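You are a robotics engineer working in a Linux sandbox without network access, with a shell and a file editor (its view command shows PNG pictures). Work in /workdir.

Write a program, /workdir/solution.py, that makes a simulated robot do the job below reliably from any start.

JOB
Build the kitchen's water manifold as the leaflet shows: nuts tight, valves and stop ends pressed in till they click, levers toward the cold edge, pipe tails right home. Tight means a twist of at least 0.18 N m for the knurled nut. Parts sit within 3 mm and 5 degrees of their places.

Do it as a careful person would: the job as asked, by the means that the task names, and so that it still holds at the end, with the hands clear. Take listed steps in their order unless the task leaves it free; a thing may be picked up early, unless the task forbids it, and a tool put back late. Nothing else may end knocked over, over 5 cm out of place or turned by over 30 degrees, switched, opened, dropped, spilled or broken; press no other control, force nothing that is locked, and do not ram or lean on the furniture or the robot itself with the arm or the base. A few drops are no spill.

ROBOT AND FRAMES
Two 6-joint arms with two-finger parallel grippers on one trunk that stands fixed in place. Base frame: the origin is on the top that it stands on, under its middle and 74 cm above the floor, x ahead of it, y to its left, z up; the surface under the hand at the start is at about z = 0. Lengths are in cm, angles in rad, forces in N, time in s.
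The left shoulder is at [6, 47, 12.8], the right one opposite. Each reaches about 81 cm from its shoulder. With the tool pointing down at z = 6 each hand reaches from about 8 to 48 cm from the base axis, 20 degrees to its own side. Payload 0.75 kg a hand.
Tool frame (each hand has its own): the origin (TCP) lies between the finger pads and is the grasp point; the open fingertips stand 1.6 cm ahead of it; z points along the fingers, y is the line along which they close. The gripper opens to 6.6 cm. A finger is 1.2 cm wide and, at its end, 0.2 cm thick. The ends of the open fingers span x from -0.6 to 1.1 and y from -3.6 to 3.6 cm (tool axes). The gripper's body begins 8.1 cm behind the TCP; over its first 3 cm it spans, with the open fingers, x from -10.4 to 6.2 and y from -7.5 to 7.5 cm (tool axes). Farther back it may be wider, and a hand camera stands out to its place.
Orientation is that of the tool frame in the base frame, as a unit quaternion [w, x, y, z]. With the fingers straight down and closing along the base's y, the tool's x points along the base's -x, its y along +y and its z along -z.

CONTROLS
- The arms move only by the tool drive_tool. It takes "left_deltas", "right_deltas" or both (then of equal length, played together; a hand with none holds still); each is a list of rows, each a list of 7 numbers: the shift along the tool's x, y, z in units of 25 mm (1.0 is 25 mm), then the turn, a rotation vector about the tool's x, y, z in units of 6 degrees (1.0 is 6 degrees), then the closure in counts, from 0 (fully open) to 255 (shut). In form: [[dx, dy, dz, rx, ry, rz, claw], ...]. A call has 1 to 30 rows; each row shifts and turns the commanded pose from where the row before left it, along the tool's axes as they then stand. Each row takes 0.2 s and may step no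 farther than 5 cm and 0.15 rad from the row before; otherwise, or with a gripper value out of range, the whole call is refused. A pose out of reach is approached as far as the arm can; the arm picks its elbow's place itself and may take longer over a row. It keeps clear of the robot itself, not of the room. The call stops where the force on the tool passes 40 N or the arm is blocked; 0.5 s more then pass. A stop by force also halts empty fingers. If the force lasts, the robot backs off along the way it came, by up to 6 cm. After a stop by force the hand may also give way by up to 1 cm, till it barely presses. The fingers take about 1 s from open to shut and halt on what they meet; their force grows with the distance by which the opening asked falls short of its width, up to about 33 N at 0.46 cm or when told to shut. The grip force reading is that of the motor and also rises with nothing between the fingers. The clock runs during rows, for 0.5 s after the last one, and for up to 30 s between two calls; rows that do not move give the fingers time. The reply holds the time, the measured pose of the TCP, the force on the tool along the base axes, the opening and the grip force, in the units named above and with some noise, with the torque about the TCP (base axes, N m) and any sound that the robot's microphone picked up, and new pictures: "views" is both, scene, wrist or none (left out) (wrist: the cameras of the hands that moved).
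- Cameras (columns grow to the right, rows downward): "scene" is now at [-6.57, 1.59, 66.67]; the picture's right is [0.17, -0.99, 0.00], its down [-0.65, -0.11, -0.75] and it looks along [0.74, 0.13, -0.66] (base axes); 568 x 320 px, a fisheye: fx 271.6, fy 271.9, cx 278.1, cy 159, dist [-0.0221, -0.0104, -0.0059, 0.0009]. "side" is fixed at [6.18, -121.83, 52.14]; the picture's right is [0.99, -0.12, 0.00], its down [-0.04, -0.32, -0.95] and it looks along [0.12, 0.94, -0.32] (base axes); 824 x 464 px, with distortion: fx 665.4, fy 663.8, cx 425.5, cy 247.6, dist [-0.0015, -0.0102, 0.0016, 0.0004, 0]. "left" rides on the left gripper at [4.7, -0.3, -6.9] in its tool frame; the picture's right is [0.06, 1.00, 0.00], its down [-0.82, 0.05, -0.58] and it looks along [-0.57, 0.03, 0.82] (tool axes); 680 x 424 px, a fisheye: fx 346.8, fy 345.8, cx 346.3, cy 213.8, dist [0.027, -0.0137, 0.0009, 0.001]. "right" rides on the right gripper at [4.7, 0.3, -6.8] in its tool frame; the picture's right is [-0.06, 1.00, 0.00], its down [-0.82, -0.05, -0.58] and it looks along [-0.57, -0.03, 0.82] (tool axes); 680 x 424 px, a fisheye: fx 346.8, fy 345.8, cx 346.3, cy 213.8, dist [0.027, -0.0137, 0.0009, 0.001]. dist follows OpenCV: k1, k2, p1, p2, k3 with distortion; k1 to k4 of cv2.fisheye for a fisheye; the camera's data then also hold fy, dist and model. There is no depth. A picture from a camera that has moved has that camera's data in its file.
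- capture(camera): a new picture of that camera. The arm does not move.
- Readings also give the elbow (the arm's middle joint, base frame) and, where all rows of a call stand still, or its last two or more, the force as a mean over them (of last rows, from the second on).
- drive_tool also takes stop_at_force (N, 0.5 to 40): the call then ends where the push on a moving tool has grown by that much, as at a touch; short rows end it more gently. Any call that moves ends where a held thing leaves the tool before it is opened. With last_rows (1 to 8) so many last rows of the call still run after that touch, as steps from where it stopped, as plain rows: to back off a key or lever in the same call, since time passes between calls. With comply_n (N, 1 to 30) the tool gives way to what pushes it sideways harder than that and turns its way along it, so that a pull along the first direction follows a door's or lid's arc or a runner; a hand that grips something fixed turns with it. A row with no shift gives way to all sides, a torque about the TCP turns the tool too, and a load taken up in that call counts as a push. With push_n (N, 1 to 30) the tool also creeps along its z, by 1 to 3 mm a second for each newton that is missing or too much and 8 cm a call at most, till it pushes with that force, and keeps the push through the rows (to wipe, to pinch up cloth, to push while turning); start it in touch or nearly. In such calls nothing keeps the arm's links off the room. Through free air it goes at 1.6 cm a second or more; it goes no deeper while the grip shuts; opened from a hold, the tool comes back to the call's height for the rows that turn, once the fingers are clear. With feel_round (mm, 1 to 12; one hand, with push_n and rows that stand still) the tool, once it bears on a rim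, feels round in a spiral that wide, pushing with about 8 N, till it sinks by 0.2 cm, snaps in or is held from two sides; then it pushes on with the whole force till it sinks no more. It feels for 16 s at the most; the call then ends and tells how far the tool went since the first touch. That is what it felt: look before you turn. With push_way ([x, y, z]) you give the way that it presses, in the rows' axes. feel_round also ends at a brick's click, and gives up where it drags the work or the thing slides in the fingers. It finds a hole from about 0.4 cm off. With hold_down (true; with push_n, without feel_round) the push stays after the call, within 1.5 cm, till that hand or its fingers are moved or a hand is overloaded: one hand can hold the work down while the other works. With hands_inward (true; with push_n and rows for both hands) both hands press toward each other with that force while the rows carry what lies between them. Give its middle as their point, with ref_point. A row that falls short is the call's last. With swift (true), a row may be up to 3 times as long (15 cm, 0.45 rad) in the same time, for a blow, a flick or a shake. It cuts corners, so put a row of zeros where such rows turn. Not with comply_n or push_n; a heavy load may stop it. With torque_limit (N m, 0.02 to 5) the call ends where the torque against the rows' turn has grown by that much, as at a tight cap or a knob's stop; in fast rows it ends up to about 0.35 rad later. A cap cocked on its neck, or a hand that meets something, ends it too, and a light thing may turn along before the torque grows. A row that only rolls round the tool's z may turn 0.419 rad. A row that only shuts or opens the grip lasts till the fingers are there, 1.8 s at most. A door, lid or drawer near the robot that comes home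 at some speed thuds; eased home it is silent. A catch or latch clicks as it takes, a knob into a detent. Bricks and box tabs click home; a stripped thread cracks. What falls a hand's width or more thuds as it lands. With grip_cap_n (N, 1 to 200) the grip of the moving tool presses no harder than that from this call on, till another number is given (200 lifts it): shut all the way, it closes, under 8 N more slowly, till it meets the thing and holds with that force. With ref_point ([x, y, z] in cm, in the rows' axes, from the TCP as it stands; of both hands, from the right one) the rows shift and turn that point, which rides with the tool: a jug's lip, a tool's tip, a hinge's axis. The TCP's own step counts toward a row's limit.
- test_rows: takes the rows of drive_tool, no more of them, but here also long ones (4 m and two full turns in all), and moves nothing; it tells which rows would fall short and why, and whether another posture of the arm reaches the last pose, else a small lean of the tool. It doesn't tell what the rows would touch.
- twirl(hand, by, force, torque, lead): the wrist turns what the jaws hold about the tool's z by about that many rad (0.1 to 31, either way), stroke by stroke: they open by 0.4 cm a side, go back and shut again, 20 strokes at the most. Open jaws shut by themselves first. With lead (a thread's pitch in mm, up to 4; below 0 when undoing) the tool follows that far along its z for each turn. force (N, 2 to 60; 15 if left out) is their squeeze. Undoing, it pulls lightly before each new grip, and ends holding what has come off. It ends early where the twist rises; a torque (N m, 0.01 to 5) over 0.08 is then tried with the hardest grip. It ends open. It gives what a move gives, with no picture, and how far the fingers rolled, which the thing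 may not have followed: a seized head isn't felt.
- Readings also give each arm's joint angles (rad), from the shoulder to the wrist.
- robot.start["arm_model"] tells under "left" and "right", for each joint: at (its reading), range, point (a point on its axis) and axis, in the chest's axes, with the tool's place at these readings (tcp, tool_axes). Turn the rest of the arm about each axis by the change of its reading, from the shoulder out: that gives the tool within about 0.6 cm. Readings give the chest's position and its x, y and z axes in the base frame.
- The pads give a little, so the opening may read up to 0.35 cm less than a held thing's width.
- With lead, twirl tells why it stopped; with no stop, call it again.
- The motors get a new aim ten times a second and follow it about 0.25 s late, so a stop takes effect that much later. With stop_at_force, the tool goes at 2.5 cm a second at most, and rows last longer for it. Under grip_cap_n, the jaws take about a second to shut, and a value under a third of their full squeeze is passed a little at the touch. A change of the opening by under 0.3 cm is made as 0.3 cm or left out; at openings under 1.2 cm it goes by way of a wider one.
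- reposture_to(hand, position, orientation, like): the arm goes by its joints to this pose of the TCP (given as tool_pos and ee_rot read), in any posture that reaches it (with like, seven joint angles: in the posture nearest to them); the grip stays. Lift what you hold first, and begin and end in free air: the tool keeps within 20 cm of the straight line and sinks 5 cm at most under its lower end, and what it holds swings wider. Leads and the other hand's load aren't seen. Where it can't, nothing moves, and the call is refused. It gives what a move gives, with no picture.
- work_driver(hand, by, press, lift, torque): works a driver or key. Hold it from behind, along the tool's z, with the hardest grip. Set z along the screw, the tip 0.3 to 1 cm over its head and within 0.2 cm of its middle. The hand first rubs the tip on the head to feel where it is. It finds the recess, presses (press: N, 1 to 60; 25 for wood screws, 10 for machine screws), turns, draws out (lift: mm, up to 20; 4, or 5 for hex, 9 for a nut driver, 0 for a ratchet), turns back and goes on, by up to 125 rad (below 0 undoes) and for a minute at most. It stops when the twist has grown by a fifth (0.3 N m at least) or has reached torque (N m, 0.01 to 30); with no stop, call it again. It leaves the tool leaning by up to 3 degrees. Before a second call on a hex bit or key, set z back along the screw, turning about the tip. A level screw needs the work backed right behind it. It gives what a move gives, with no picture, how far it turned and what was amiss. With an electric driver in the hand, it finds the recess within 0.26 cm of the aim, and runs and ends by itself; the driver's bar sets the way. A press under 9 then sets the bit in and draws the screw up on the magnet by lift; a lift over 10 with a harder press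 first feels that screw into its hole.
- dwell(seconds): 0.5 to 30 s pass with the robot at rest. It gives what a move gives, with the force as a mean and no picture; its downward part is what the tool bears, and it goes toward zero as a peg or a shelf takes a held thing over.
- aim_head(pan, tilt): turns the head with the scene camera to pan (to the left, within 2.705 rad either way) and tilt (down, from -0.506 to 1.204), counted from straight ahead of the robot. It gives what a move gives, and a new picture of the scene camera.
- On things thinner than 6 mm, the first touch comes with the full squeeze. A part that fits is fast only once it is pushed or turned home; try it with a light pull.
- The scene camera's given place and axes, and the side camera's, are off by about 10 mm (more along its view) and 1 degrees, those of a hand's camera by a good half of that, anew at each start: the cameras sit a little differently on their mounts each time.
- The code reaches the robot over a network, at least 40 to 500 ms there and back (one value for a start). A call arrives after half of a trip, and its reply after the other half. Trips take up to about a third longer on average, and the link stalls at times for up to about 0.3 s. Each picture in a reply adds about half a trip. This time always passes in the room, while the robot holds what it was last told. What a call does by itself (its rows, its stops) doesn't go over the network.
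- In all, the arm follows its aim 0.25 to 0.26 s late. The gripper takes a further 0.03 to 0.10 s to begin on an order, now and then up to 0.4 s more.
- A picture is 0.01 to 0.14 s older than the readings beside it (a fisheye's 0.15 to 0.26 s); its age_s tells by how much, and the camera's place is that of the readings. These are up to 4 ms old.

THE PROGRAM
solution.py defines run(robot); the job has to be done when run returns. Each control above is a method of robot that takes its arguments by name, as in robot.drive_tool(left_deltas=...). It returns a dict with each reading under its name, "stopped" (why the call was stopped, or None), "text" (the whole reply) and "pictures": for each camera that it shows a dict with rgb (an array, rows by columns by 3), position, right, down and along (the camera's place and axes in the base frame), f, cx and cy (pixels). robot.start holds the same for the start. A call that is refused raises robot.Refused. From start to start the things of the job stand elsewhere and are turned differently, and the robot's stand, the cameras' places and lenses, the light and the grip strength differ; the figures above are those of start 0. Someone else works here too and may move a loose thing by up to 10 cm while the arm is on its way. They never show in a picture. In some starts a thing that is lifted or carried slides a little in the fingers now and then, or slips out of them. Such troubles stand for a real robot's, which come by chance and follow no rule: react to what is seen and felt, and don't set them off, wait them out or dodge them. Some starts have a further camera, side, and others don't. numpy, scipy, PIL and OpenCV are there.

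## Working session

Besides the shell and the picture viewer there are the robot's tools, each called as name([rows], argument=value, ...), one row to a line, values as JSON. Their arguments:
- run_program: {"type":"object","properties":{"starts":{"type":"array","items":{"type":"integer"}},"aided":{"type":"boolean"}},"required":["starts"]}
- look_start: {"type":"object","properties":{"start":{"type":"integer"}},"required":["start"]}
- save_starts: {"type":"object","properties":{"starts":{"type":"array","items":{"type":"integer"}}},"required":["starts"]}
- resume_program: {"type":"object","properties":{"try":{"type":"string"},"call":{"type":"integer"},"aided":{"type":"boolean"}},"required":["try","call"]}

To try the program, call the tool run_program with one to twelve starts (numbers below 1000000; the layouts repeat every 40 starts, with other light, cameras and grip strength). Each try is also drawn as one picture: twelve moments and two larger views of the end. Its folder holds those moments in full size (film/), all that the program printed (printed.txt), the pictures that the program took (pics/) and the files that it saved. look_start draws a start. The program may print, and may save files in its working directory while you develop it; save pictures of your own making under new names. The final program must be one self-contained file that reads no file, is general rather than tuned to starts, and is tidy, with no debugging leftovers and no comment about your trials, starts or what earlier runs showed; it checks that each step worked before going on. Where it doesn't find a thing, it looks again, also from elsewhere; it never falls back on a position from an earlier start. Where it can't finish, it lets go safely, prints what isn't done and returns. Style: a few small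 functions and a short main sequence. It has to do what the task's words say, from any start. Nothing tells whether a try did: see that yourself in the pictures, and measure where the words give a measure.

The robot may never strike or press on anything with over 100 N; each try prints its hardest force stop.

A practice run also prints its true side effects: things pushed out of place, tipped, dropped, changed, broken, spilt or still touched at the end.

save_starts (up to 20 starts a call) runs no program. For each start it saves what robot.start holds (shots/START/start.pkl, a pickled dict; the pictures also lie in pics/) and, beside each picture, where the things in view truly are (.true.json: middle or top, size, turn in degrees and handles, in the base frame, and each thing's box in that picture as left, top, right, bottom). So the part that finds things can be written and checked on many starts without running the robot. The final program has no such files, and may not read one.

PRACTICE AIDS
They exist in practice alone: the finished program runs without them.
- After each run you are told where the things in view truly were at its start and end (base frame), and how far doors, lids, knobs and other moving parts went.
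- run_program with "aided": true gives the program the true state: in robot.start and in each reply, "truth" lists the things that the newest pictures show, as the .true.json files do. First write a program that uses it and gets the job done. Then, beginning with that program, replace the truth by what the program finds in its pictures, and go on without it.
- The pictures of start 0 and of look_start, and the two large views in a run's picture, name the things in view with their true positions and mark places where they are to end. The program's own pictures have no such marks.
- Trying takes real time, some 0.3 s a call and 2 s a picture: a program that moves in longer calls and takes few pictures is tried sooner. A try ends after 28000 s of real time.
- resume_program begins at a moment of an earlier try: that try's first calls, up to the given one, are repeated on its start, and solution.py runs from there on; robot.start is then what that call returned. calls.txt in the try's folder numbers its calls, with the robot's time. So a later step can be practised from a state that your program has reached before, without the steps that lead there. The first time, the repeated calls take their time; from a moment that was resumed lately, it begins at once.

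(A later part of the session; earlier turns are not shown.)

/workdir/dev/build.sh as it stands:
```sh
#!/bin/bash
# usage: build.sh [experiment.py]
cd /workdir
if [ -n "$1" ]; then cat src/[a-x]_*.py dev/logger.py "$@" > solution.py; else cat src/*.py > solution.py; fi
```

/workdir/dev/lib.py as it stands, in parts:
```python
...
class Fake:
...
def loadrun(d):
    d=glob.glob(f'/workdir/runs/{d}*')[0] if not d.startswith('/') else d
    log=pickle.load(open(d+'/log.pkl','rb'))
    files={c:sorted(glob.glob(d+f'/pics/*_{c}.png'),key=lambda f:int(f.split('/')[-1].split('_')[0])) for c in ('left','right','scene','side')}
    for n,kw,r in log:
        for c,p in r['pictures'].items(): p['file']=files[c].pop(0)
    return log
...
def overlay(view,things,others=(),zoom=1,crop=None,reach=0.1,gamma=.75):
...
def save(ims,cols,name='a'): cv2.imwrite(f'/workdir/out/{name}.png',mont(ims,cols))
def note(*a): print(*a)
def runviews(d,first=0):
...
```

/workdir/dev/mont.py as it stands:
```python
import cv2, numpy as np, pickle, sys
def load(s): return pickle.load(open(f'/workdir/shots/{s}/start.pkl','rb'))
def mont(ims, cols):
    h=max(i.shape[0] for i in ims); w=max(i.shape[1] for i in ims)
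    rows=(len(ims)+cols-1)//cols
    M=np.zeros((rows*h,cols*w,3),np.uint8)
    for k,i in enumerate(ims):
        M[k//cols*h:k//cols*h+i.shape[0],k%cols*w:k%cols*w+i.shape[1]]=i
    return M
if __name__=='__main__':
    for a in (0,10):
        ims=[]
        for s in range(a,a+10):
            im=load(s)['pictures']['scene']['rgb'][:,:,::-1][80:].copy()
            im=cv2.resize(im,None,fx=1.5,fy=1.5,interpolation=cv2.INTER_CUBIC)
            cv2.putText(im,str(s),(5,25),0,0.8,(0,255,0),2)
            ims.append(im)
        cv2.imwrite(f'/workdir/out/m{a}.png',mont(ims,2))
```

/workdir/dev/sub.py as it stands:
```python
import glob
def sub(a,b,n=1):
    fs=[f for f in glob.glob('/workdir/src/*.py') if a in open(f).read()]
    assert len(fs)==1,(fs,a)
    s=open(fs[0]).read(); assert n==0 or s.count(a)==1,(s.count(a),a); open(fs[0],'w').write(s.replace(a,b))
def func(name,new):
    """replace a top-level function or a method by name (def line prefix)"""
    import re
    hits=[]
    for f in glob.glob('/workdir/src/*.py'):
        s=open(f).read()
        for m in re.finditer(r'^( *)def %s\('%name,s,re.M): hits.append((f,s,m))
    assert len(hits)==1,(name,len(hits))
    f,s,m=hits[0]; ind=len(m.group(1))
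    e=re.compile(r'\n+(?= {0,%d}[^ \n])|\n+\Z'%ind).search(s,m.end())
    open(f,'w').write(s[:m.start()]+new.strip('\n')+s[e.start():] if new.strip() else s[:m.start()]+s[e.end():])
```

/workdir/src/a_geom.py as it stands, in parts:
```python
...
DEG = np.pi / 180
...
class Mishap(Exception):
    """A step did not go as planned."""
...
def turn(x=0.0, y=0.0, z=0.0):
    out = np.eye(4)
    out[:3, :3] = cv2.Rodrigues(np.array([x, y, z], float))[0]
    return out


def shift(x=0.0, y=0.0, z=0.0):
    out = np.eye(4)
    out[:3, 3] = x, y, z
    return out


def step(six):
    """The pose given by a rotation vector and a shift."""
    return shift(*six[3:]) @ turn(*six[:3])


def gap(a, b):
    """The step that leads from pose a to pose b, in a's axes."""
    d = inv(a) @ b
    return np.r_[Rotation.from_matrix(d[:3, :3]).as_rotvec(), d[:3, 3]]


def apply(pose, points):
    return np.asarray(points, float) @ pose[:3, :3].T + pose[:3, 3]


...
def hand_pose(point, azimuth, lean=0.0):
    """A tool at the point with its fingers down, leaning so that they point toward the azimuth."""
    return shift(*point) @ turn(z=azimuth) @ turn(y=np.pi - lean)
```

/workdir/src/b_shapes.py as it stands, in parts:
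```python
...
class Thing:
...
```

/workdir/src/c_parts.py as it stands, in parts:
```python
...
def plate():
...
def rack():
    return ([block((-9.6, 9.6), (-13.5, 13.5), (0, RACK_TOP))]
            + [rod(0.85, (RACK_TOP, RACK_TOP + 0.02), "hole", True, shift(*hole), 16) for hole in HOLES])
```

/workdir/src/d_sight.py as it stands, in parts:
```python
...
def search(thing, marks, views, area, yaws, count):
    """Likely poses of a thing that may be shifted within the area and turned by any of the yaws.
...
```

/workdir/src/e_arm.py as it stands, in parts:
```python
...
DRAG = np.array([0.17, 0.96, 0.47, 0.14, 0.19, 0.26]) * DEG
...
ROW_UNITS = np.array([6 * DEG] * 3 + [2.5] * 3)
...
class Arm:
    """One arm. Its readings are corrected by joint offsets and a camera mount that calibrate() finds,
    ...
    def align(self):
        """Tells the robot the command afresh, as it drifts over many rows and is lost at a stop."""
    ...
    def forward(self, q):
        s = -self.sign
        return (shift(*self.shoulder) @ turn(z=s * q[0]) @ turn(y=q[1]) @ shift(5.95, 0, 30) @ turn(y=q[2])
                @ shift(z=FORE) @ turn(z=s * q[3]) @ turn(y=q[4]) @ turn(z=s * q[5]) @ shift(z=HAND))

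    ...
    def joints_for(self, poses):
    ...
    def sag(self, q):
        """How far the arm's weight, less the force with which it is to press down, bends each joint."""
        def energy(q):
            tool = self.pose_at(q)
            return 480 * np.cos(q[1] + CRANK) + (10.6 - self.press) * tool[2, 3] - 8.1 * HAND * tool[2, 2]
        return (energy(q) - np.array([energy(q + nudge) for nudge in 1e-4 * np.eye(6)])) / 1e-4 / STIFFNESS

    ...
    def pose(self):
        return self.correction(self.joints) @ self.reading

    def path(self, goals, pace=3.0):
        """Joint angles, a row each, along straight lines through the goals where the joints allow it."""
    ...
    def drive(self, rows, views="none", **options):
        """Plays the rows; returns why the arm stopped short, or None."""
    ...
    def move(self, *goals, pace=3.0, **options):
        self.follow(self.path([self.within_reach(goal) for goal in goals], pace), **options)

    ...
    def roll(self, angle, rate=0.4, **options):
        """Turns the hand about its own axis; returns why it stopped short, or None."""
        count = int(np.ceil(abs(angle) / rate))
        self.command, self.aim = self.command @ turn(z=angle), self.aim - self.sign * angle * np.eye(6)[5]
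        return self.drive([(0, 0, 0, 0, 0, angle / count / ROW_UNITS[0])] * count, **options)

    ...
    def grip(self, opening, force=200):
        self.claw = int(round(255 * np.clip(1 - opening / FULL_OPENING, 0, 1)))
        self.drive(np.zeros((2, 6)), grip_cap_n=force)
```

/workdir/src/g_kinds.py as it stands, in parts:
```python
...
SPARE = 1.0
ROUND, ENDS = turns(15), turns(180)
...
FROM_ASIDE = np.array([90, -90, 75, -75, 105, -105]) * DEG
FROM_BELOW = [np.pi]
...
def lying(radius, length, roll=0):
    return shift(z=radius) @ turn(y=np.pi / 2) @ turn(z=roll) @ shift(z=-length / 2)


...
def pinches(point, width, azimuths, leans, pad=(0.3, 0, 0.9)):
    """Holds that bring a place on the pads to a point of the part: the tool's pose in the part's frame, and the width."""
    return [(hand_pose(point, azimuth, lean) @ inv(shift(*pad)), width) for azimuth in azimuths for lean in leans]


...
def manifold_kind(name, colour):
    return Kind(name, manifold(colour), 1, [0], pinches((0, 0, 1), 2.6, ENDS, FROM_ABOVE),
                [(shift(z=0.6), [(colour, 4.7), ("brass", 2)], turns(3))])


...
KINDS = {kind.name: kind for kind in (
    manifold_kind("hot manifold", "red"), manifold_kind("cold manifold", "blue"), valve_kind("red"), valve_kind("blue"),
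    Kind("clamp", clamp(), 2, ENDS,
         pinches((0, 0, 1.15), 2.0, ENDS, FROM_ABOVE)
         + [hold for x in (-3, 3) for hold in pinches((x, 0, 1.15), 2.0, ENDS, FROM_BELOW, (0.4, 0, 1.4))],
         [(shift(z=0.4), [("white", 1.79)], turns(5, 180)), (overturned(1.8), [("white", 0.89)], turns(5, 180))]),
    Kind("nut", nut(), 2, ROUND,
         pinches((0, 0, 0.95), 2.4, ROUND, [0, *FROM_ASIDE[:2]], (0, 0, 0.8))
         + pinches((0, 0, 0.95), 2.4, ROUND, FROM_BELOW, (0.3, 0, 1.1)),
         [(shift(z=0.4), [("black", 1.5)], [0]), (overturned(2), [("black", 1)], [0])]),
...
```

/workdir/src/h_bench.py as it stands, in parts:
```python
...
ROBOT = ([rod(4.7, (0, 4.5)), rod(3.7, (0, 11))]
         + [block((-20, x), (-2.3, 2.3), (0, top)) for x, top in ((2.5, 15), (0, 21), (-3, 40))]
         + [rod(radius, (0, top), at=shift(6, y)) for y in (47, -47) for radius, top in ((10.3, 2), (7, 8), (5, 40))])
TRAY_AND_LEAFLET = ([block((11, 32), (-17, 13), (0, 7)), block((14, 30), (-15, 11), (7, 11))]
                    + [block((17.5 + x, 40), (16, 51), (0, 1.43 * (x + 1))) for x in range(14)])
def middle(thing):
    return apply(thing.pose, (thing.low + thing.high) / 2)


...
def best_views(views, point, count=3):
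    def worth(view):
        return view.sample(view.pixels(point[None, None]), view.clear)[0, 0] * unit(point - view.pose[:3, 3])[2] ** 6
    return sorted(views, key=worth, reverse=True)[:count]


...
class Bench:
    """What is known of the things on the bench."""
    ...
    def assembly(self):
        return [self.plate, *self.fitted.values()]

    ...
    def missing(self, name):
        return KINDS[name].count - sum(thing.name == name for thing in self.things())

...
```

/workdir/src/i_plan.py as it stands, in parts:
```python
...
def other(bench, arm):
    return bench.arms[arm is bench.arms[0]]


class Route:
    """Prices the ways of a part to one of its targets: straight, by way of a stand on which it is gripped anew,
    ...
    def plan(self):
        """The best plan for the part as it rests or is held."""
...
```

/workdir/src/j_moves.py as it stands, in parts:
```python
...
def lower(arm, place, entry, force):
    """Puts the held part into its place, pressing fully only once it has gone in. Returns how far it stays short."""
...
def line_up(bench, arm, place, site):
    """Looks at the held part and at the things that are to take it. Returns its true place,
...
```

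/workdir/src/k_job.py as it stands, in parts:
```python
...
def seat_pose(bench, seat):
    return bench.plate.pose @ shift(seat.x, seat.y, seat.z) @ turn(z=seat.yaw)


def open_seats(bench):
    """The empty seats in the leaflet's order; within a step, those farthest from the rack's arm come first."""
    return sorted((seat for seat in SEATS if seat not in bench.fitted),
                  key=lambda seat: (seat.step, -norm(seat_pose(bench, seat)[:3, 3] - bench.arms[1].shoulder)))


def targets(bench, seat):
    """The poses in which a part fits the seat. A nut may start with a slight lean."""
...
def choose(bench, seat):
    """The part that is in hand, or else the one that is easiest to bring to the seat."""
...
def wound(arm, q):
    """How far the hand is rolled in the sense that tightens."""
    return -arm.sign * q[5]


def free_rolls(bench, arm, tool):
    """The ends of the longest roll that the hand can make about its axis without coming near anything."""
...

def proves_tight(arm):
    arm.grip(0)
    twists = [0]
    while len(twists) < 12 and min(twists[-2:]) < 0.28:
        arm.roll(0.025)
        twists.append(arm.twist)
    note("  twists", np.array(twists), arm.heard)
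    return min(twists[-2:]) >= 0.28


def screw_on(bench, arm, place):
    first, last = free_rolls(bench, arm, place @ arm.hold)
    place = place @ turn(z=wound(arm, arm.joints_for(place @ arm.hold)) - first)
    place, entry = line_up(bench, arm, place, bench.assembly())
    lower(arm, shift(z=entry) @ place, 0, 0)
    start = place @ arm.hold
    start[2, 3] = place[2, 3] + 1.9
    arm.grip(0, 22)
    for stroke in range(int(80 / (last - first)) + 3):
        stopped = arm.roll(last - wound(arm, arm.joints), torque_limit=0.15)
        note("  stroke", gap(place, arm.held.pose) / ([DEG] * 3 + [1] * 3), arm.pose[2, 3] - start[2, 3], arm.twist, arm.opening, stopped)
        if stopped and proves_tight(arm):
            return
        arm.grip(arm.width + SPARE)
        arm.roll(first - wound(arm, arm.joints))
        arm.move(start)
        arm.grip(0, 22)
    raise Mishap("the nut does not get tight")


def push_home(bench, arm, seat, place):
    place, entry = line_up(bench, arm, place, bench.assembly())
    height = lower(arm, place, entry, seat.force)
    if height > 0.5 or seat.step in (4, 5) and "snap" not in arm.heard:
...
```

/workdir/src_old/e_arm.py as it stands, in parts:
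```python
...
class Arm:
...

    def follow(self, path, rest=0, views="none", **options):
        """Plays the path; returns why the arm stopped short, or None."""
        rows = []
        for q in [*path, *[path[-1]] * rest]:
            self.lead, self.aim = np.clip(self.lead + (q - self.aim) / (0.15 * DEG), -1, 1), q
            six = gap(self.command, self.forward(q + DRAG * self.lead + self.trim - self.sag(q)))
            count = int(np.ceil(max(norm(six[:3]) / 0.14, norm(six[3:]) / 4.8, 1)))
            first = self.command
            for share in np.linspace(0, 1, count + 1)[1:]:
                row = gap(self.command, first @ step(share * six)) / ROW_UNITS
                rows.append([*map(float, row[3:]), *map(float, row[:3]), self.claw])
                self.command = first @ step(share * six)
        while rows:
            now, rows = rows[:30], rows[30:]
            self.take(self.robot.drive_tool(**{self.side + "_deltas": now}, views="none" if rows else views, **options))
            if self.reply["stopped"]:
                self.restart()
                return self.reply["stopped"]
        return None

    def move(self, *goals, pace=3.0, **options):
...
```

View /workdir/out/a.png

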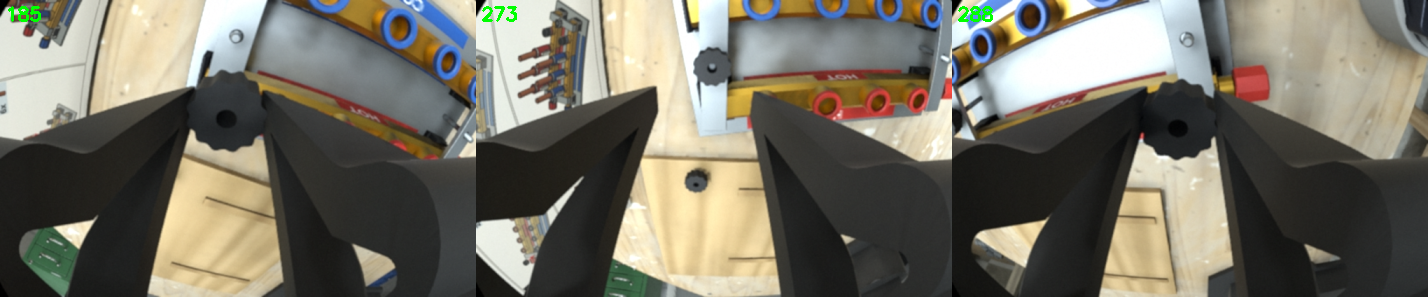

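```bash
cd /workdir/dev; python3 - <<'E'
from lib import *
log=loadrun('020_start6')
for i in range(306,315): n,kw,r=log[i]; print(i,n,r['left_opening'],r['left_grasp_force'],r['left_tool_pos'],r['left_wrist_torque'],kw.get('grip_cap_n'),(r['stopped'] or '')[:60])
for i in list(range(225,232))+list(range(262,269)): n,kw,r=log[i]; print(i,r['left_opening'],r['left_grasp_force'],r['left_joint angles'][-1],r['left_wrist_torque'],kw.get('grip_cap_n'))
V,cal,log=runviews('020_start0',0)
print([v.call for v in V])
B=pickle.load(open('/workdir/runs/020_start0/ck88.pkl','rb'))
cm=[Thing(n,KINDS[n].solids,p) for n,p in B['loose'] if 'cold' in n][0]; print(cm.pose)
vs=[v for v in V if 30<v.call<60 and v.arm.side=='left']
ims=[overlay(v,[cm]) for v in best_views(vs,middle(cm))]+[overlay(v,[cm]) for v in V if v.call==91]
save(ims,2)
E
grep -h "truly" -r ../runs/015_start6/*.txt | head -2 | cut -c1-200
```

```text
306 drive_tool 2.32 18.3 [17.59, 4.89, 5.87] [-0.34, -0.02, 0.04] None 
307 drive_tool 3.43 0.1 [17.53, 4.99, 5.86] [-0.18, -0.13, 0.01] 200 
308 drive_tool 3.43 0.1 [17.59, 5.09, 5.86] [0.2, 0.06, -0.02] None 
309 drive_tool 3.43 0.0 [17.48, 5.04, 5.85] [0.21, 0.12, 0.02] None 
310 drive_tool 2.13 19.3 [17.65, 5.05, 5.85] [0.04, -0.06, -0.02] 22 
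311 drive_tool 1.59 17.8 [16.68, 4.9, 5.87] [0.26, 0.23, -0.06] None stopped in row 4 (left hand): the torque grew by the amount 
312 reposture_to 1.54 19.1 [16.67, 4.87, 5.87] [0.02, -0.02, 0.0] None 
313 drive_tool 1.54 18.3 [16.66, 4.86, 5.88] [-0.27, -0.03, -0.05] None 
314 drive_tool 0.0 26.1 [16.69, 4.77, 9.15] [-0.05, 0.05, -0.02] None stopped in row 3 (left hand): the held thing left the tool; 
225 2.38 19.0 2.805 [-0.16, -0.28, 0.01] 22
226 2.38 18.8 -1.538 [0.16, 0.12, -0.25] None
227 2.32 32.6 -1.525 [-0.16, 0.03, -0.14] 200
228 2.32 32.6 -1.524 [0.14, 0.18, 0.08] None
229 2.32 32.4 -1.541 [0.14, 0.14, 0.25] None
230 2.32 32.1 -1.566 [-0.06, -0.06, 0.14] None
231 2.32 31.7 -1.597 [0.14, 0.04, 0.15] None
262 2.32 15.4 2.491 [0.04, 0.16, -0.21] None
263 2.27 32.2 2.496 [-0.11, 0.11, -0.2] 200
264 2.27 32.4 2.492 [0.15, 0.03, 0.08] None
265 2.24 31.2 2.473 [0.14, 0.04, 0.18] None
266 2.24 31.7 2.457 [-0.36, -0.19, 0.17] None
267 2.24 31.8 2.433 [-0.32, -0.18, 0.3] None
268 2.24 31.9 2.412 [-0.38, -0.17, 0.29] None
[5, 6, 7, 8, 9, 10, 11, 12, 13, 14, 15, 16, 18, 19, 20, 21, 22, 23, 24, 25, 26, 27, 28, 29, 33, 35, 37, 39, 41, 43, 48, 50, 52, 54, 56, 58, 63, 70, 88, 91, 111, 113, 115, 117, 119, 121, 126, 128, 130, 132, 134, 136, 141, 162, 164, 166, 168, 170, 172, 177, 179, 181, 183, 185, 187, 192, 213, 215, 217, 219, 221, 223, 228, 230, 232, 234, 236, 238, 244, 265, 267, 269, 271, 273, 275, 280, 282, 284, 286, 288, 290, 295, 316, 318, 320, 322, 324, 326, 331, 333, 335, 337, 339, 341, 347]
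[[-0.19  0.98  0.01 19.52]
 [-0.98 -0.19  0.01 40.19]
 [ 0.01 -0.01  1.    1.32]
 [ 0.    0.    0.    1.  ]]
```

View /workdir/out/a.png

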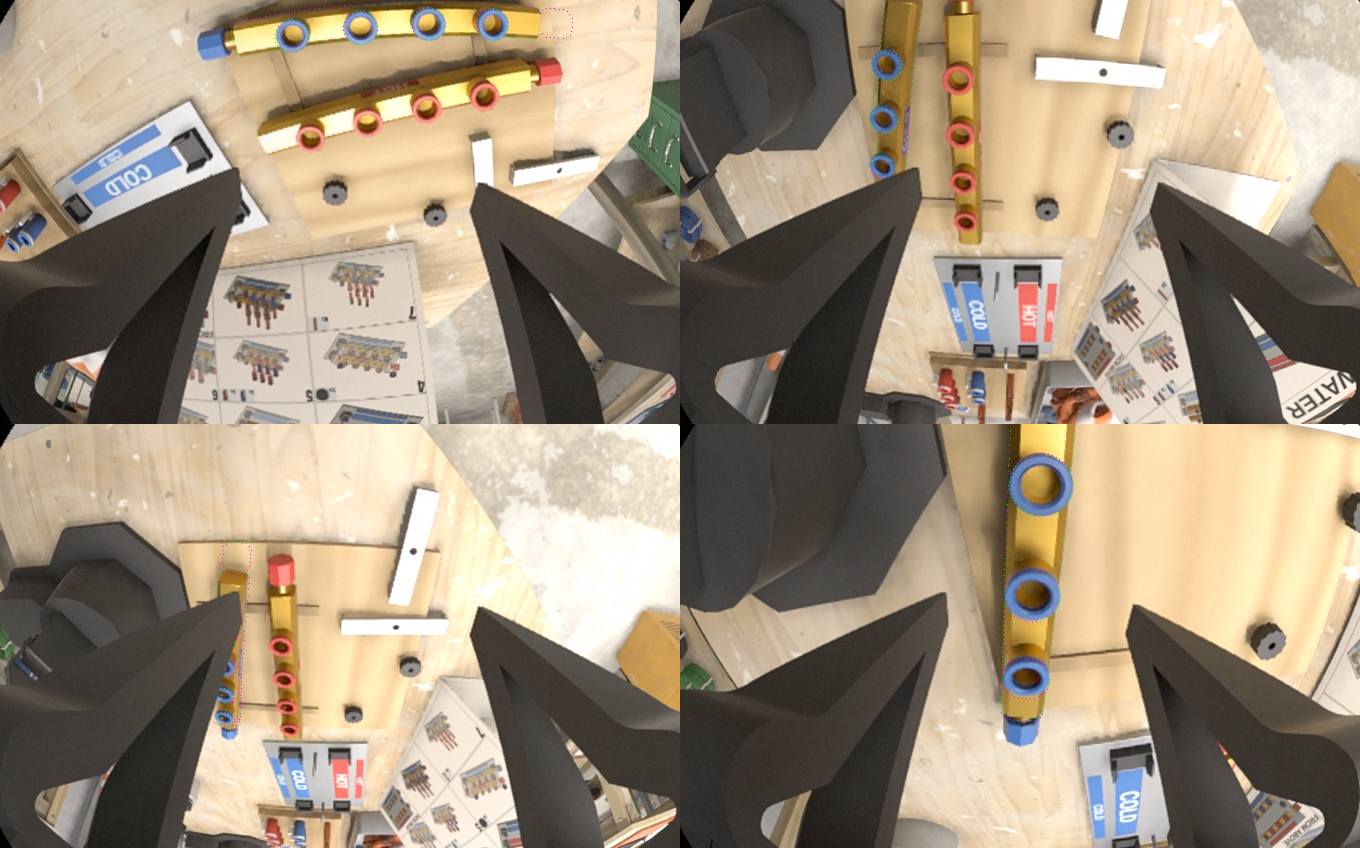

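```bash
cd /workdir/dev; python3 - <<'E'
from lib import *
log=loadrun('020_start0')
print([(j['range']) for j in log[0][2]['arm_model']['left']['joints']] if 'joints' in log[0][2]['arm_model']['left'] else log[0][2]['arm_model']['left'])
for i in list(range(91,99))+list(range(147,151)):
    n,kw,r=log[i]; print(i,n,r['left_opening'],r['left_tool_pos'],r['left_force'],r['left_joint angles'],[l[:300] for l in r['text'].split('\n') if not l.startswith(('left_','right_','time','chest','head','truth','left joints','right joints','stops so'))])
E
awk '$1>=91 && $1<=98' ../runs/020_start0/notes.txt | grep settle; ls ../runs/020_start0/film | head -20
```

```text
{'at': [0.93637, 0.45431, 0.0, 0.98245, -0.00017, 1.71723, 0.93567], 'range': [[-3.05433, 3.05433], [-1.81514, 1.22173], [0.0, 0.0], [0.03491, 3.10669], [-3.05433, 3.05433], [-1.8326, 2.19911], [-3.05433, 3.05433]], 'point': [[6.0, 47.0, -4.8], [6.0, 47.0, 0.0], [6.0, 47.0, 0.0], [16.97, 32.09, 24.35], [28.72, 16.12, 27.02], [34.6, 8.14, 28.35], [34.52, 8.25, 17.88]], 'axis': [[0.0, 0.0, -1.0], [0.8054, 0.5927, 0.0], [0.0, 0.0, 0.0], [0.8054, 0.5927, 0.0], [-0.5874, 0.7982, -0.1335], [0.8054, 0.5927, 0.0001], [0.0074, -0.0102, 0.9999]], 'slides': [False, False, False, False, False, False, False], 'tcp': [34.46, 8.34, 8.38], 'tool_axes': [[-1.0, -0.0002, 0.0066], [-0.0001, 0.9999, 0.0102], [-0.0066, 0.0102, -0.9999]]}
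91 drive_tool 5.05 [20.27, 38.87, 12.21] [7.2, -5.6, 0.1] [0.478, -0.649, 0.0, 2.496, 0.033, 1.25, -1.286] []
92 drive_tool 3.57 [20.26, 38.97, 12.18] [5.8, -4.5, 0.1] [0.473, -0.649, 0.0, 2.496, 0.033, 1.251, -1.292] []
93 drive_tool 3.57 [20.34, 39.17, 5.53] [-1.2, 2.5, 5.2] [0.48, -0.517, 0.0, 2.663, 0.019, 0.955, -1.278] []
94 drive_tool 3.57 [20.28, 39.16, 5.41] [-1.3, 1.3, 5.4] [0.482, -0.513, 0.0, 2.667, 0.019, 0.948, -1.276] ["left hand out of reach, approached as far as the arm can: row 1 (row 1: the arm would meet the robot's body; short by 0.9 cm and 0.017 rad)"]
95 drive_tool 3.57 [20.28, 39.14, 5.31] [-1.1, 2.9, 5.0] [0.483, -0.511, 0.0, 2.669, 0.019, 0.946, -1.276] ["left hand out of reach, approached as far as the arm can: row 1 (row 1: the arm would meet the robot's body; short by 2.0 cm and 0.052 rad)"]
96 drive_tool 3.57 [20.18, 39.14, 5.21] [-2.0, 2.4, 2.4] [0.485, -0.504, 0.0, 2.669, 0.019, 0.946, -1.272] ["left hand out of reach, approached as far as the arm can: row 1 (row 1: the arm would meet the robot's body; short by 1.6 cm and 0.035 rad)"]
97 drive_tool 3.57 [20.18, 39.14, 5.19] [0.1, 0.1, 5.2] [0.485, -0.504, 0.0, 2.669, 0.019, 0.944, -1.271] ["left hand out of reach, approached as far as the arm can: row 1 (row 1: the arm would meet the robot's body; short by 2.1 cm and 0.0 rad)"]
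98 drive_tool 0.0 [20.39, 39.15, 5.47] [4.6, -2.8, 3.4] [0.485, -0.511, 0.0, 2.663, 0.016, 0.949, -1.271] ['stopped in row 1 (left hand): the force on the tool passed its limit at 40 N (the readings are from after the stop); the commanded pose is now the measured one']
147 drive_tool 3.61 [19.53, 39.75, 7.02] [-0.7, 2.7, 4.1] [0.456, -0.595, 0.0, 2.653, 0.031, 1.049, 1.833] ["left hand out of reach, approached as far as the arm can: row 1 (row 1: the arm would meet the robot's body; short by 3.4 cm and 0.07 rad)"]
148 drive_tool 3.61 [19.52, 39.75, 7.0] [-2.0, 2.2, 4.0] [0.456, -0.595, 0.0, 2.653, 0.031, 1.049, 1.833] ["left hand out of reach, approached as far as the arm can: row 1 (row 1: the arm would meet the robot's body; short by 1.7 cm and 0.035 rad)"]
149 drive_tool 3.61 [19.53, 39.74, 6.99] [-1.0, 3.2, 5.0] [0.457, -0.595, 0.0, 2.653, 0.031, 1.047, 1.833] ["left hand out of reach, approached as far as the arm can: row 1 (row 1: the arm would meet the robot's body; short by 1.6 cm and 0.0 rad)"]
150 drive_tool 0.0 [19.51, 39.72, 6.96] [-0.1, 1.4, 5.1] [0.459, -0.595, 0.0, 2.655, 0.031, 1.045, 1.834] []
93   settle [ 0.04  0.14 -0.05] [ 0.56 -0.5   0.22  0.02 -0.33  0.62] [0. 0. 0. 0. 0. 0.]
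94   settle [-0.02  0.13 -0.17] [ 0.45 -0.73 -0.01  0.02  0.08  0.5 ] [0.56 0.   0.   0.02 0.   0.62]
95   settle [-0.02  0.11 -0.27] [ 0.39 -0.84 -0.13  0.02  0.19  0.5 ] [ 1.01 -0.73 -0.01  0.03  0.08  1.12]
00_0s.png
01_42s.png
02_65s.png
03_111s.png
04_145s.png
05_203s.png
06_275s.png
07_402s.png
08_501s.png
09_693s.png
10_816s.png
11_921s.png
```

```bash
cd /workdir; cat > dev/e14.py <<'E'
def probe(arm,poses):
    rows=[]; c=arm.command
    for p in poses:
        rows.append([*map(float,np.roll(gap(c,p)/ROW_UNITS,3)),0]); c=p
    r=arm.robot.test_rows(**{arm.side+'_deltas':rows}); return r
def main(robot):
    a,b=arms=[Arm(robot,'left'),Arm(robot,'right')]
    for x in arms: x.move(x.home)
    D=[]
    for phi,z,yaw,lean in [(-30,2.5,y,0) for y in range(-150,151,30)]+[(0,2.5,y,0) for y in (-90,0,90)]+[(-60,2.5,y,0) for y in (-90,0,90)]+[(-30,6,y,0) for y in (-90,0,90)]+[(-30,2.5,y,l) for y in (-90,0,90) for l in (-20,20)]:
        rs=np.arange(24,9,-.5); d=np.array([np.cos(phi*DEG),np.sin(phi*DEG),0])
        P=[hand_pose((6,47,z)+r*d,(phi+yaw)*DEG,lean*DEG) for r in rs]
        t=probe(a,P)['text']; D.append(('base',phi,z,yaw,lean,t))
    for y0,z,yaw in [(y0,6,y) for y0 in (0,8) for y in range(-240,61,30)]:
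        P=[hand_pose((x,y0,z),yaw*DEG) for x in np.arange(20,5,-.5)]
        t=probe(a,P)['text']; D.append(('mast',y0,z,yaw,0,t))
    pickle.dump(D,open('D.pkl','wb'))
E
dev/build.sh dev/e14.py
```

```text
(no output)
```

run_program(starts=[0], aided=true)

```text
start 0: the program ran to its end; ended at 14 s after 52 calls; force stops 0; side effects: none; picture: runs/021_start0/film.png
truly, at the start (base frame, cm): manifold wall plate middle [31.2, 7.5, 2.7], turned -86.0 degrees; hot manifold middle [27.5, 40.2, 3.4], turned -90.0 degrees; cold manifold middle [20.2, 38.4, 3.4], turned 79.0 degrees; pipe tail middle [26.5, -27.9, 4.3], turned -180.0 degrees; pipe tail middle [26.5, -33.3, 4.3], turned -180.0 degrees; pipe tail middle [32.9, -11.7, 4.3], turned -180.0 degrees; pipe tail middle [32.9, -17.1, 4.3], turned -180.0 degrees; pipe tail middle [32.9, -22.5, 4.3], turned -180.0 degrees; pipe tail middle [32.9, -27.9, 4.3], turned -180.0 degrees; bridge clamp middle [39.1, 46.0, 1.1], turned -179.0 degrees; bridge clamp middle [39.5, 54.9, 1.1], turned -96.0 degrees; red stem valve middle [19.5, -11.7, 4.2], turned -90.0 degrees; red stem valve middle [19.5, -17.1, 4.2], turned -90.0 degrees; red stem valve middle [19.5, -22.5, 4.2], turned -90.0 degrees; stop end middle [20.1, -27.9, 2.7], turned -180.0 degrees; blue stem valve middle [19.9, -38.4, 1.1], turned 49.0 degrees
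truly, at the end (base frame, cm): manifold wall plate middle [31.2, 7.5, 2.7], turned -86.0 degrees; hot manifold middle [27.5, 40.2, 3.4], turned -90.0 degrees; cold manifold middle [20.2, 38.4, 3.4], turned 79.0 degrees; pipe tail middle [26.5, -27.9, 4.3], turned -180.0 degrees; pipe tail middle [26.5, -33.3, 4.3], turned -180.0 degrees; pipe tail middle [32.9, -11.7, 4.3], turned -180.0 degrees; pipe tail middle [32.9, -17.1, 4.3], turned -180.0 degrees; pipe tail middle [32.9, -22.5, 4.3], turned -180.0 degrees; pipe tail middle [32.9, -27.9, 4.3], turned -180.0 degrees; bridge clamp middle [39.1, 46.0, 1.1], turned -179.0 degrees; bridge clamp middle [39.5, 54.9, 1.1], turned -96.0 degrees; red stem valve middle [19.5, -11.7, 4.2], turned -90.0 degrees; red stem valve middle [19.5, -17.1, 4.2], turned -90.0 degrees; red stem valve middle [19.5, -22.5, 4.2], turned -90.0 degrees; stop end middle [20.1, -27.9, 2.7], turned -180.0 degrees; blue stem valve middle [19.9, -38.4, 1.1], turned 49.0 degrees
calls 52 cpu 1
```

```bash
cd /workdir; python3 - <<'E'
import pickle,re,glob
D=pickle.load(open(sorted(glob.glob('runs/*/D.pkl'))[-1],'rb'))
print(D[5][-1][:900])
for d in D:
    m=re.search(r'row[s]? (\d+)[^(]*\(([^;)]*)',d[-1])
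    print(d[:5], (24 if d[0]=='base' else 20)-.5*(int(m.group(1))-1) if m else None, m.group(2)[-30:] if m else d[-1][:40])
E
```

```text
left hand would fall short: row 23, 24, 25, 26, 27, 28, 29, 30 (row 23: the arm would meet the robot's body; short by 0.4 cm and 0.0 rad; no clear posture reaches the last pose from here)
('base', -30, 2.5, -150, 0) 15.0 rm would meet the robot's body
('base', -30, 2.5, -120, 0) 17.5 rm would meet the robot's body
('base', -30, 2.5, -90, 0) 17.0 rm would meet the robot's body
('base', -30, 2.5, -60, 0) 17.5 rm would meet the robot's body
('base', -30, 2.5, -30, 0) 15.5 rm would meet the robot's body
('base', -30, 2.5, 0, 0) 13.0 rm would meet the robot's body
('base', -30, 2.5, 30, 0) 15.5 rm would meet the robot's body
('base', -30, 2.5, 60, 0) 17.5 rm would meet the robot's body
('base', -30, 2.5, 90, 0) 17.0 rm would meet the robot's body
('base', -30, 2.5, 120, 0) 17.5 rm would meet the robot's body
('base', -30, 2.5, 150, 0) 15.5 rm would meet the robot's body
('base', 0, 2.5, -90, 0) 16.5 rm would meet the robot's body
('base', 0, 2.5, 0, 0) 13.0 rm would meet the robot's body
('base', 0, 2.5, 90, 0) 16.5 rm would meet the robot's body
('base', -60, 2.5, -90, 0) 16.5 rm would meet the robot's body
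('base', -60, 2.5, 0, 0) 13.0 rm would meet the robot's body
('base', -60, 2.5, 90, 0) 16.5 rm would meet the robot's body
('base', -30, 6, -90, 0) 16.0 rm would meet the robot's body
('base', -30, 6, 0, 0) 12.0 rm would meet the robot's body
('base', -30, 6, 90, 0) 16.5 rm would meet the robot's body
('base', -30, 2.5, -90, -20) 17.0 rm would meet the robot's body
('base', -30, 2.5, -90, 20) 17.0 rm would meet the robot's body
('base', -30, 2.5, 0, -20) 11.5 rm would meet the robot's body
('base', -30, 2.5, 0, 20) 20.0 rm would meet the robot's body
('base', -30, 2.5, 90, -20) 17.0 rm would meet the robot's body
('base', -30, 2.5, 90, 20) 17.0 rm would meet the robot's body
('mast', 0, 6, -240, 0) 20.0  its end (1 is at the shoulder
('mast', 0, 6, -210, 0) 20.0  its end (1 is at the shoulder
('mast', 0, 6, -180, 0) 10.0 rm would meet the robot's body
('mast', 0, 6, -150, 0) 6.0 rm would meet the robot's body
('mast', 0, 6, -120, 0) 8.0 rm would meet the robot's body
('mast', 0, 6, -90, 0) 8.5 rm would meet the robot's body
('mast', 0, 6, -60, 0) 8.0 rm would meet the robot's body
('mast', 0, 6, -30, 0) 6.5 rm would meet the robot's body
('mast', 0, 6, 0, 0) 6.0 rm would meet the robot's body
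('mast', 0, 6, 30, 0) 6.5 rm would meet the robot's body
('mast', 0, 6, 60, 0) 8.0 rm would meet the robot's body
('mast', 8, 6, -240, 0) 20.0  its end (1 is at the shoulder
('mast', 8, 6, -210, 0) 20.0  its end (1 is at the shoulder
('mast', 8, 6, -180, 0) None every row is in reach
('mast', 8, 6, -150, 0) 7.5 rm would meet the robot's body
('mast', 8, 6, -120, 0) 6.5 rm would meet the robot's body
('mast', 8, 6, -90, 0) None every row is in reach
('mast', 8, 6, -60, 0) None every row is in reach
('mast', 8, 6, -30, 0) None every row is in reach
('mast', 8, 6, 0, 0) None every row is in reach
('mast', 8, 6, 30, 0) None every row is in reach
('mast', 8, 6, 60, 0) None every row is in reach
```

```bash
cd /workdir/dev; python3 - <<'E'
from sub import *
sub('((2.5, 15), (0, 21), (-3, 40))','((2.5, 15), (1.2, 18), (0, 21), (-3, 40))')
sub('((10.3, 2), (7, 8), (5, 40))','((10.3, 2), (9.3, 14), (5, 40))')
sub('[(colour, 4.7), ("brass", 2)]','[(colour, 4.7), (colour, 2.3), ("brass", 2)]')
sub('''         pinches((0, 0, 0.95), 2.4, ROUND, [0, *FROM_ASIDE[:2]], (0, 0, 0.8))
         + pinches((0, 0, 0.95), 2.4, ROUND, FROM_BELOW, (0.3, 0, 1.1)),''','''         pinches((0, 0, 1.05), 2.4, ROUND, [0, *FROM_ASIDE[:2], *FROM_BELOW]),''')
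func('follow','''
    def follow(self, path, rest=0, views="none", **options):
        """Goes along the joint angles. Returns whether the torque limit, if one is given, ended the move."""
        if not self.known:
            self.align()
        rows = []
        for q in [*path, *[path[-1]] * rest]:
            self.lead, self.aim = np.clip(self.lead + (q - self.aim) / (0.15 * DEG), -1, 1), q
            first, six = self.command, gap(self.command, self.forward(q + DRAG * self.lead + self.trim - self.sag(q)))
            count = int(np.ceil(max(norm(six[:3]) / 0.145, norm(six[3:]) / 4.8, 1)))
            for share in np.linspace(0, 1, count + 1)[1:]:
                rows.append(np.roll(gap(self.command, first @ step(share * six)) / ROW_UNITS, 3))
                self.command = first @ step(share * six)
        for first in range(0, len(rows), 30):
            if stop := self.drive(rows[first:first + 30], views if first + 30 >= len(rows) else "none", **options):
                if "torque grew" not in stop:
                    raise Mishap(f"the {self.side} arm {stop}")
                return True
        return False
''')
func('roll','''
    def roll(self, angle):
        """Turns the hand a little about its own axis."""
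        self.command = self.command @ turn(z=angle)
        self.drive([(0, 0, 0, 0, 0, angle / ROW_UNITS[0])])
''')
func('proves_tight','''
def proves_tight(arm):
    """Turns on by tiny steps with the full grip, and tells whether the twist stays well above what is asked."""
    arm.grip(0)
    twists = [0, 0]
    while len(twists) < 18 and min(twists[-2:]) < 0.34:
        arm.roll(0.025)
        twists.append(arm.twist)
    note("  twists", np.array(twists), arm.heard, arm.opening)
    return np.minimum(twists[1:], twists[:-1]).max() > 0.26
''')
func('screw_on','''
def screw_on(bench, arm, place):
    def stroke(first, last, **options):
        rolls = np.linspace(first, last, 2 + int(abs(last - first) / 0.13))
        return arm.follow([arm.joints_for(axis @ turn(z=-roll) @ hold) for roll in rolls], **options)

    first, last = free_rolls(bench, arm, place @ arm.hold)
    place = place @ turn(z=wound(arm, arm.joints_for(place @ arm.hold)) - first)
    place, entry = line_up(bench, arm, place, bench.assembly())
    lower(arm, shift(z=entry) @ place, 0, 0)
    axis, hold = shift(z=arm.held.pose[2, 3] - place[2, 3] - 0.3) @ place, arm.hold
    for count in range(int(80 / (last - first)) + 3):
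        arm.grip(0, 24)
        stopped = stroke(0, last - first, torque_limit=0.15)
        note("  stroke", gap(place, arm.held.pose) / ([DEG] * 3 + [1] * 3), arm.pose[2, 3] - place[2, 3] - 1.6, arm.twist, arm.opening, stopped)
        if stopped and proves_tight(arm):
            return
        arm.grip(arm.width + SPARE)
        axis = shift(z=np.clip(place[2, 3] + 2.15 - arm.pose[2, 3], -0.3, 0.3)) @ axis
        stroke(wound(arm, arm.joints) - first, 0)
        note("  back", gap(place, arm.held.pose) / ([DEG] * 3 + [1] * 3), arm.pose[2, 3] - place[2, 3] - 1.6)
    raise Mishap("the nut does not get tight")
''')
E
cat > plan40.py <<'E'
from lib import *
import time
NAMES={'hot manifold':'hot manifold','cold manifold':'cold manifold','pipe tail':'pipe','bridge clamp':'clamp','red stem valve':'red valve','blue stem valve':'blue valve','stop end':'stop end'}
def world(s):
    st=load(s); T={}
    for f in glob.glob(f'/workdir/shots/{s}/pics/*.true.json'):
        d=json.load(open(f))
        for t in (d['things'] if isinstance(d,dict) else d): T[(t['name'],tuple(t['centre']))]=t
    T=list(T.values()); arms=[Arm(Fake(st),k) for k in ('left','right')]
    p=[t for t in T if 'plate' in t['name']][0]
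    B=Bench(arms,Thing('plate',plate(),shift(*p['centre'][:2])@turn(z=p['yaw']*DEG)))
    pipes=[t['centre'] for t in T if t['name']=='pipe tail']; R=shift(max(c[0] for c in pipes)-6.4,max(c[1] for c in pipes)-10.8)
    B.rack=Thing('rack',rack(),R); B.fixtures.append(Thing('b',TRAY_AND_LEAFLET,R))
    def add(n,P): B.loose.append(Thing(n,KINDS[n].solids,P))
    for t in T:
        n=NAMES.get(t['name']); c=np.array(t['centre']); Y=turn(z=t['yaw']*DEG)
        if n and 'manifold' in n: add(n,shift(*c)@Y@shift(1.62,0,-2.15))
        if n=='clamp': add(n,shift(*c)@Y@turn(x=np.pi*(t['tilt']>90))@shift(z=-.7))
        if n and 'valve' in n and t['tilt']>45: 
            th=Thing(n,KINDS[n].solids,np.eye(4)); P=Y@turn(z=LY)@lying(1.3,6,ROLL*DEG); add(n,shift(*(c-apply(P,(0,-.5,3)))[:2])@P)
    for k in range(6): add('pipe',R@shift(*[(0,-5.4),(0,-10.8),(6.4,10.8),(6.4,5.4),(6.4,0),(6.4,-5.4)][k],.8))
    add('stop end',R@shift(-6.4,-5.4,1.2)); add('stop end',R@shift(0,0,1.2))
    for n,spots in (('red valve',[(-6.4,10.8),(-6.4,5.4),(-6.4,0)]),('blue valve',[(0,10.8),(0,5.4),(-6.4,-10.8)])):
        for x,y in spots[:B.missing(n)]: add(n,R@shift(x,y,1.2)@turn(z=-np.pi/2))
    for x,y in (8.5,54),(14.5,56): add('nut',R@shift(x,y,.8))
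    return B
LY=np.pi/2; ROLL=25
import lib; lib.note=lambda *a:None
if __name__=='__main__':
  for s in map(int,sys.argv[1:]):
    B=world(s); t0=time.time(); out=[]
    while seats:=open_seats(B):
        seat=seats[0]; part=choose(B,seat); T=targets(B,seat); tag=''
        for _ in range(6):
            cost,*plan=Route(B,part,T).plan()
            if cost==np.inf: tag+='FAIL'; break
            arm,hold,place,taken=plan; tag+='%s%s'%('' if tag else '%.1f'%cost,arm.side[0]); arm.held,arm.hold,arm.width=part,hold['pose'],hold['width']
            if taken is not None: o=other(B,arm); arm.held=None; o.held,o.hold,o.width=part,taken['pose'],taken['width']; tag+='H'
            elif norm(place[:3,3]-T[0,:3,3])>.1: arm.held=None; part.pose=place; tag+='S'
            else: tag+='%.0f'%(np.arccos(-(place@hold['pose'])[2,2]-1e-9)/DEG); arm.held=None; break
        for a in B.arms: a.held=None
        part.pose=seat_pose(B,seat); B.loose.remove(part); B.fitted[seat]=part
        if len(tag)>5 or float(tag[:3] if tag[0]!='F' else 9)>.6 or seat.name=='nut' and tag[-1]!='0': out.append(seat.name[:3]+':'+tag)
    print(s,'%.0fs'%(time.time()-t0),' '.join(out),flush=True)
E
export OMP_NUM_THREADS=1; (timeout 560 python3 plan40.py 0 1 2 4 7 > ../out/p1.txt 2>&1 &  timeout 560 python3 plan40.py 17 29 33 34 35 > ../out/p2.txt 2>&1; wait); cat ../out/p1.txt ../out/p2.txt
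```

```text
0 19s col:3.8l32 nut:0.1l4 red:1.1l16 blu:1.4l16 red:2.5r24 blu:1.2r16 red:1.0r16 blu:3.1rHl0 pip:2.0l24 pip:2.9rSl8 pip:2.5r24 pip:1.5r16 pip:1.4r16
1 16s col:2.1l24 blu:1.2l16 blu:2.6r24 blu:3.4rHl0 red:0.8l8 red:0.8r8 sto:1.3r16 pip:1.8l16 pip:2.8rSl8 pip:2.5r24 pip:1.7r16 pip:1.1r16
2 21s col:1.2l8 cla:FAIL blu:1.3l16 blu:2.0r24 blu:4.5rHl0 red:2.9lHr0 sto:1.5r16 pip:2.0l24 pip:2.3r24 pip:2.1r24 pip:0.7r8
4 5s cla:FAIL nut:0.2l6 blu:3.3rHl0
7 19s red:1.3l16 red:3.2rSl16 red:3.2rSl16 blu:1.4r16 blu:1.1r16 blu:2.9rHl0 sto:3.1rSl16 sto:2.6r24 pip:3.0l32 pip:3.2rSl16 pip:3.2rSl16 pip:1.9r24 pip:1.5r16 pip:1.2r16
17 6s cla:2.0lSr0 nut:2.0lSr0 blu:4.2rHl8
29 5s hot:0.7l0 cla:2.8lHr0 nut:2.0lSr0 red:1.1r16 blu:3.1rHl8 pip:1.6r16 pip:0.8r8
33 20s cla:FAIL red:1.2l16 red:2.4r24 red:2.3r24 blu:3.1rHl0 sto:3.1rSl16 sto:0.8r8 pip:3.0l32 pip:3.0r32 pip:2.5r24 pip:0.9r8 pip:0.7r8
34 4s hot:FAIL cla:0.9l8 nut:0.7l6 red:0.8r8 blu:3.1rHl8 sto:1.7r16 pip:1.1r16 pip:0.9r8
35 23s col:1.2l8 red:1.0l8 red:2.2r24 red:1.8r16 blu:1.0r8 blu:3.2rHl0 sto:2.8rSl8 sto:2.5r24 pip:2.0l24 pip:2.6r24 pip:2.2r24 pip:1.3r16 pip:0.9r8
```

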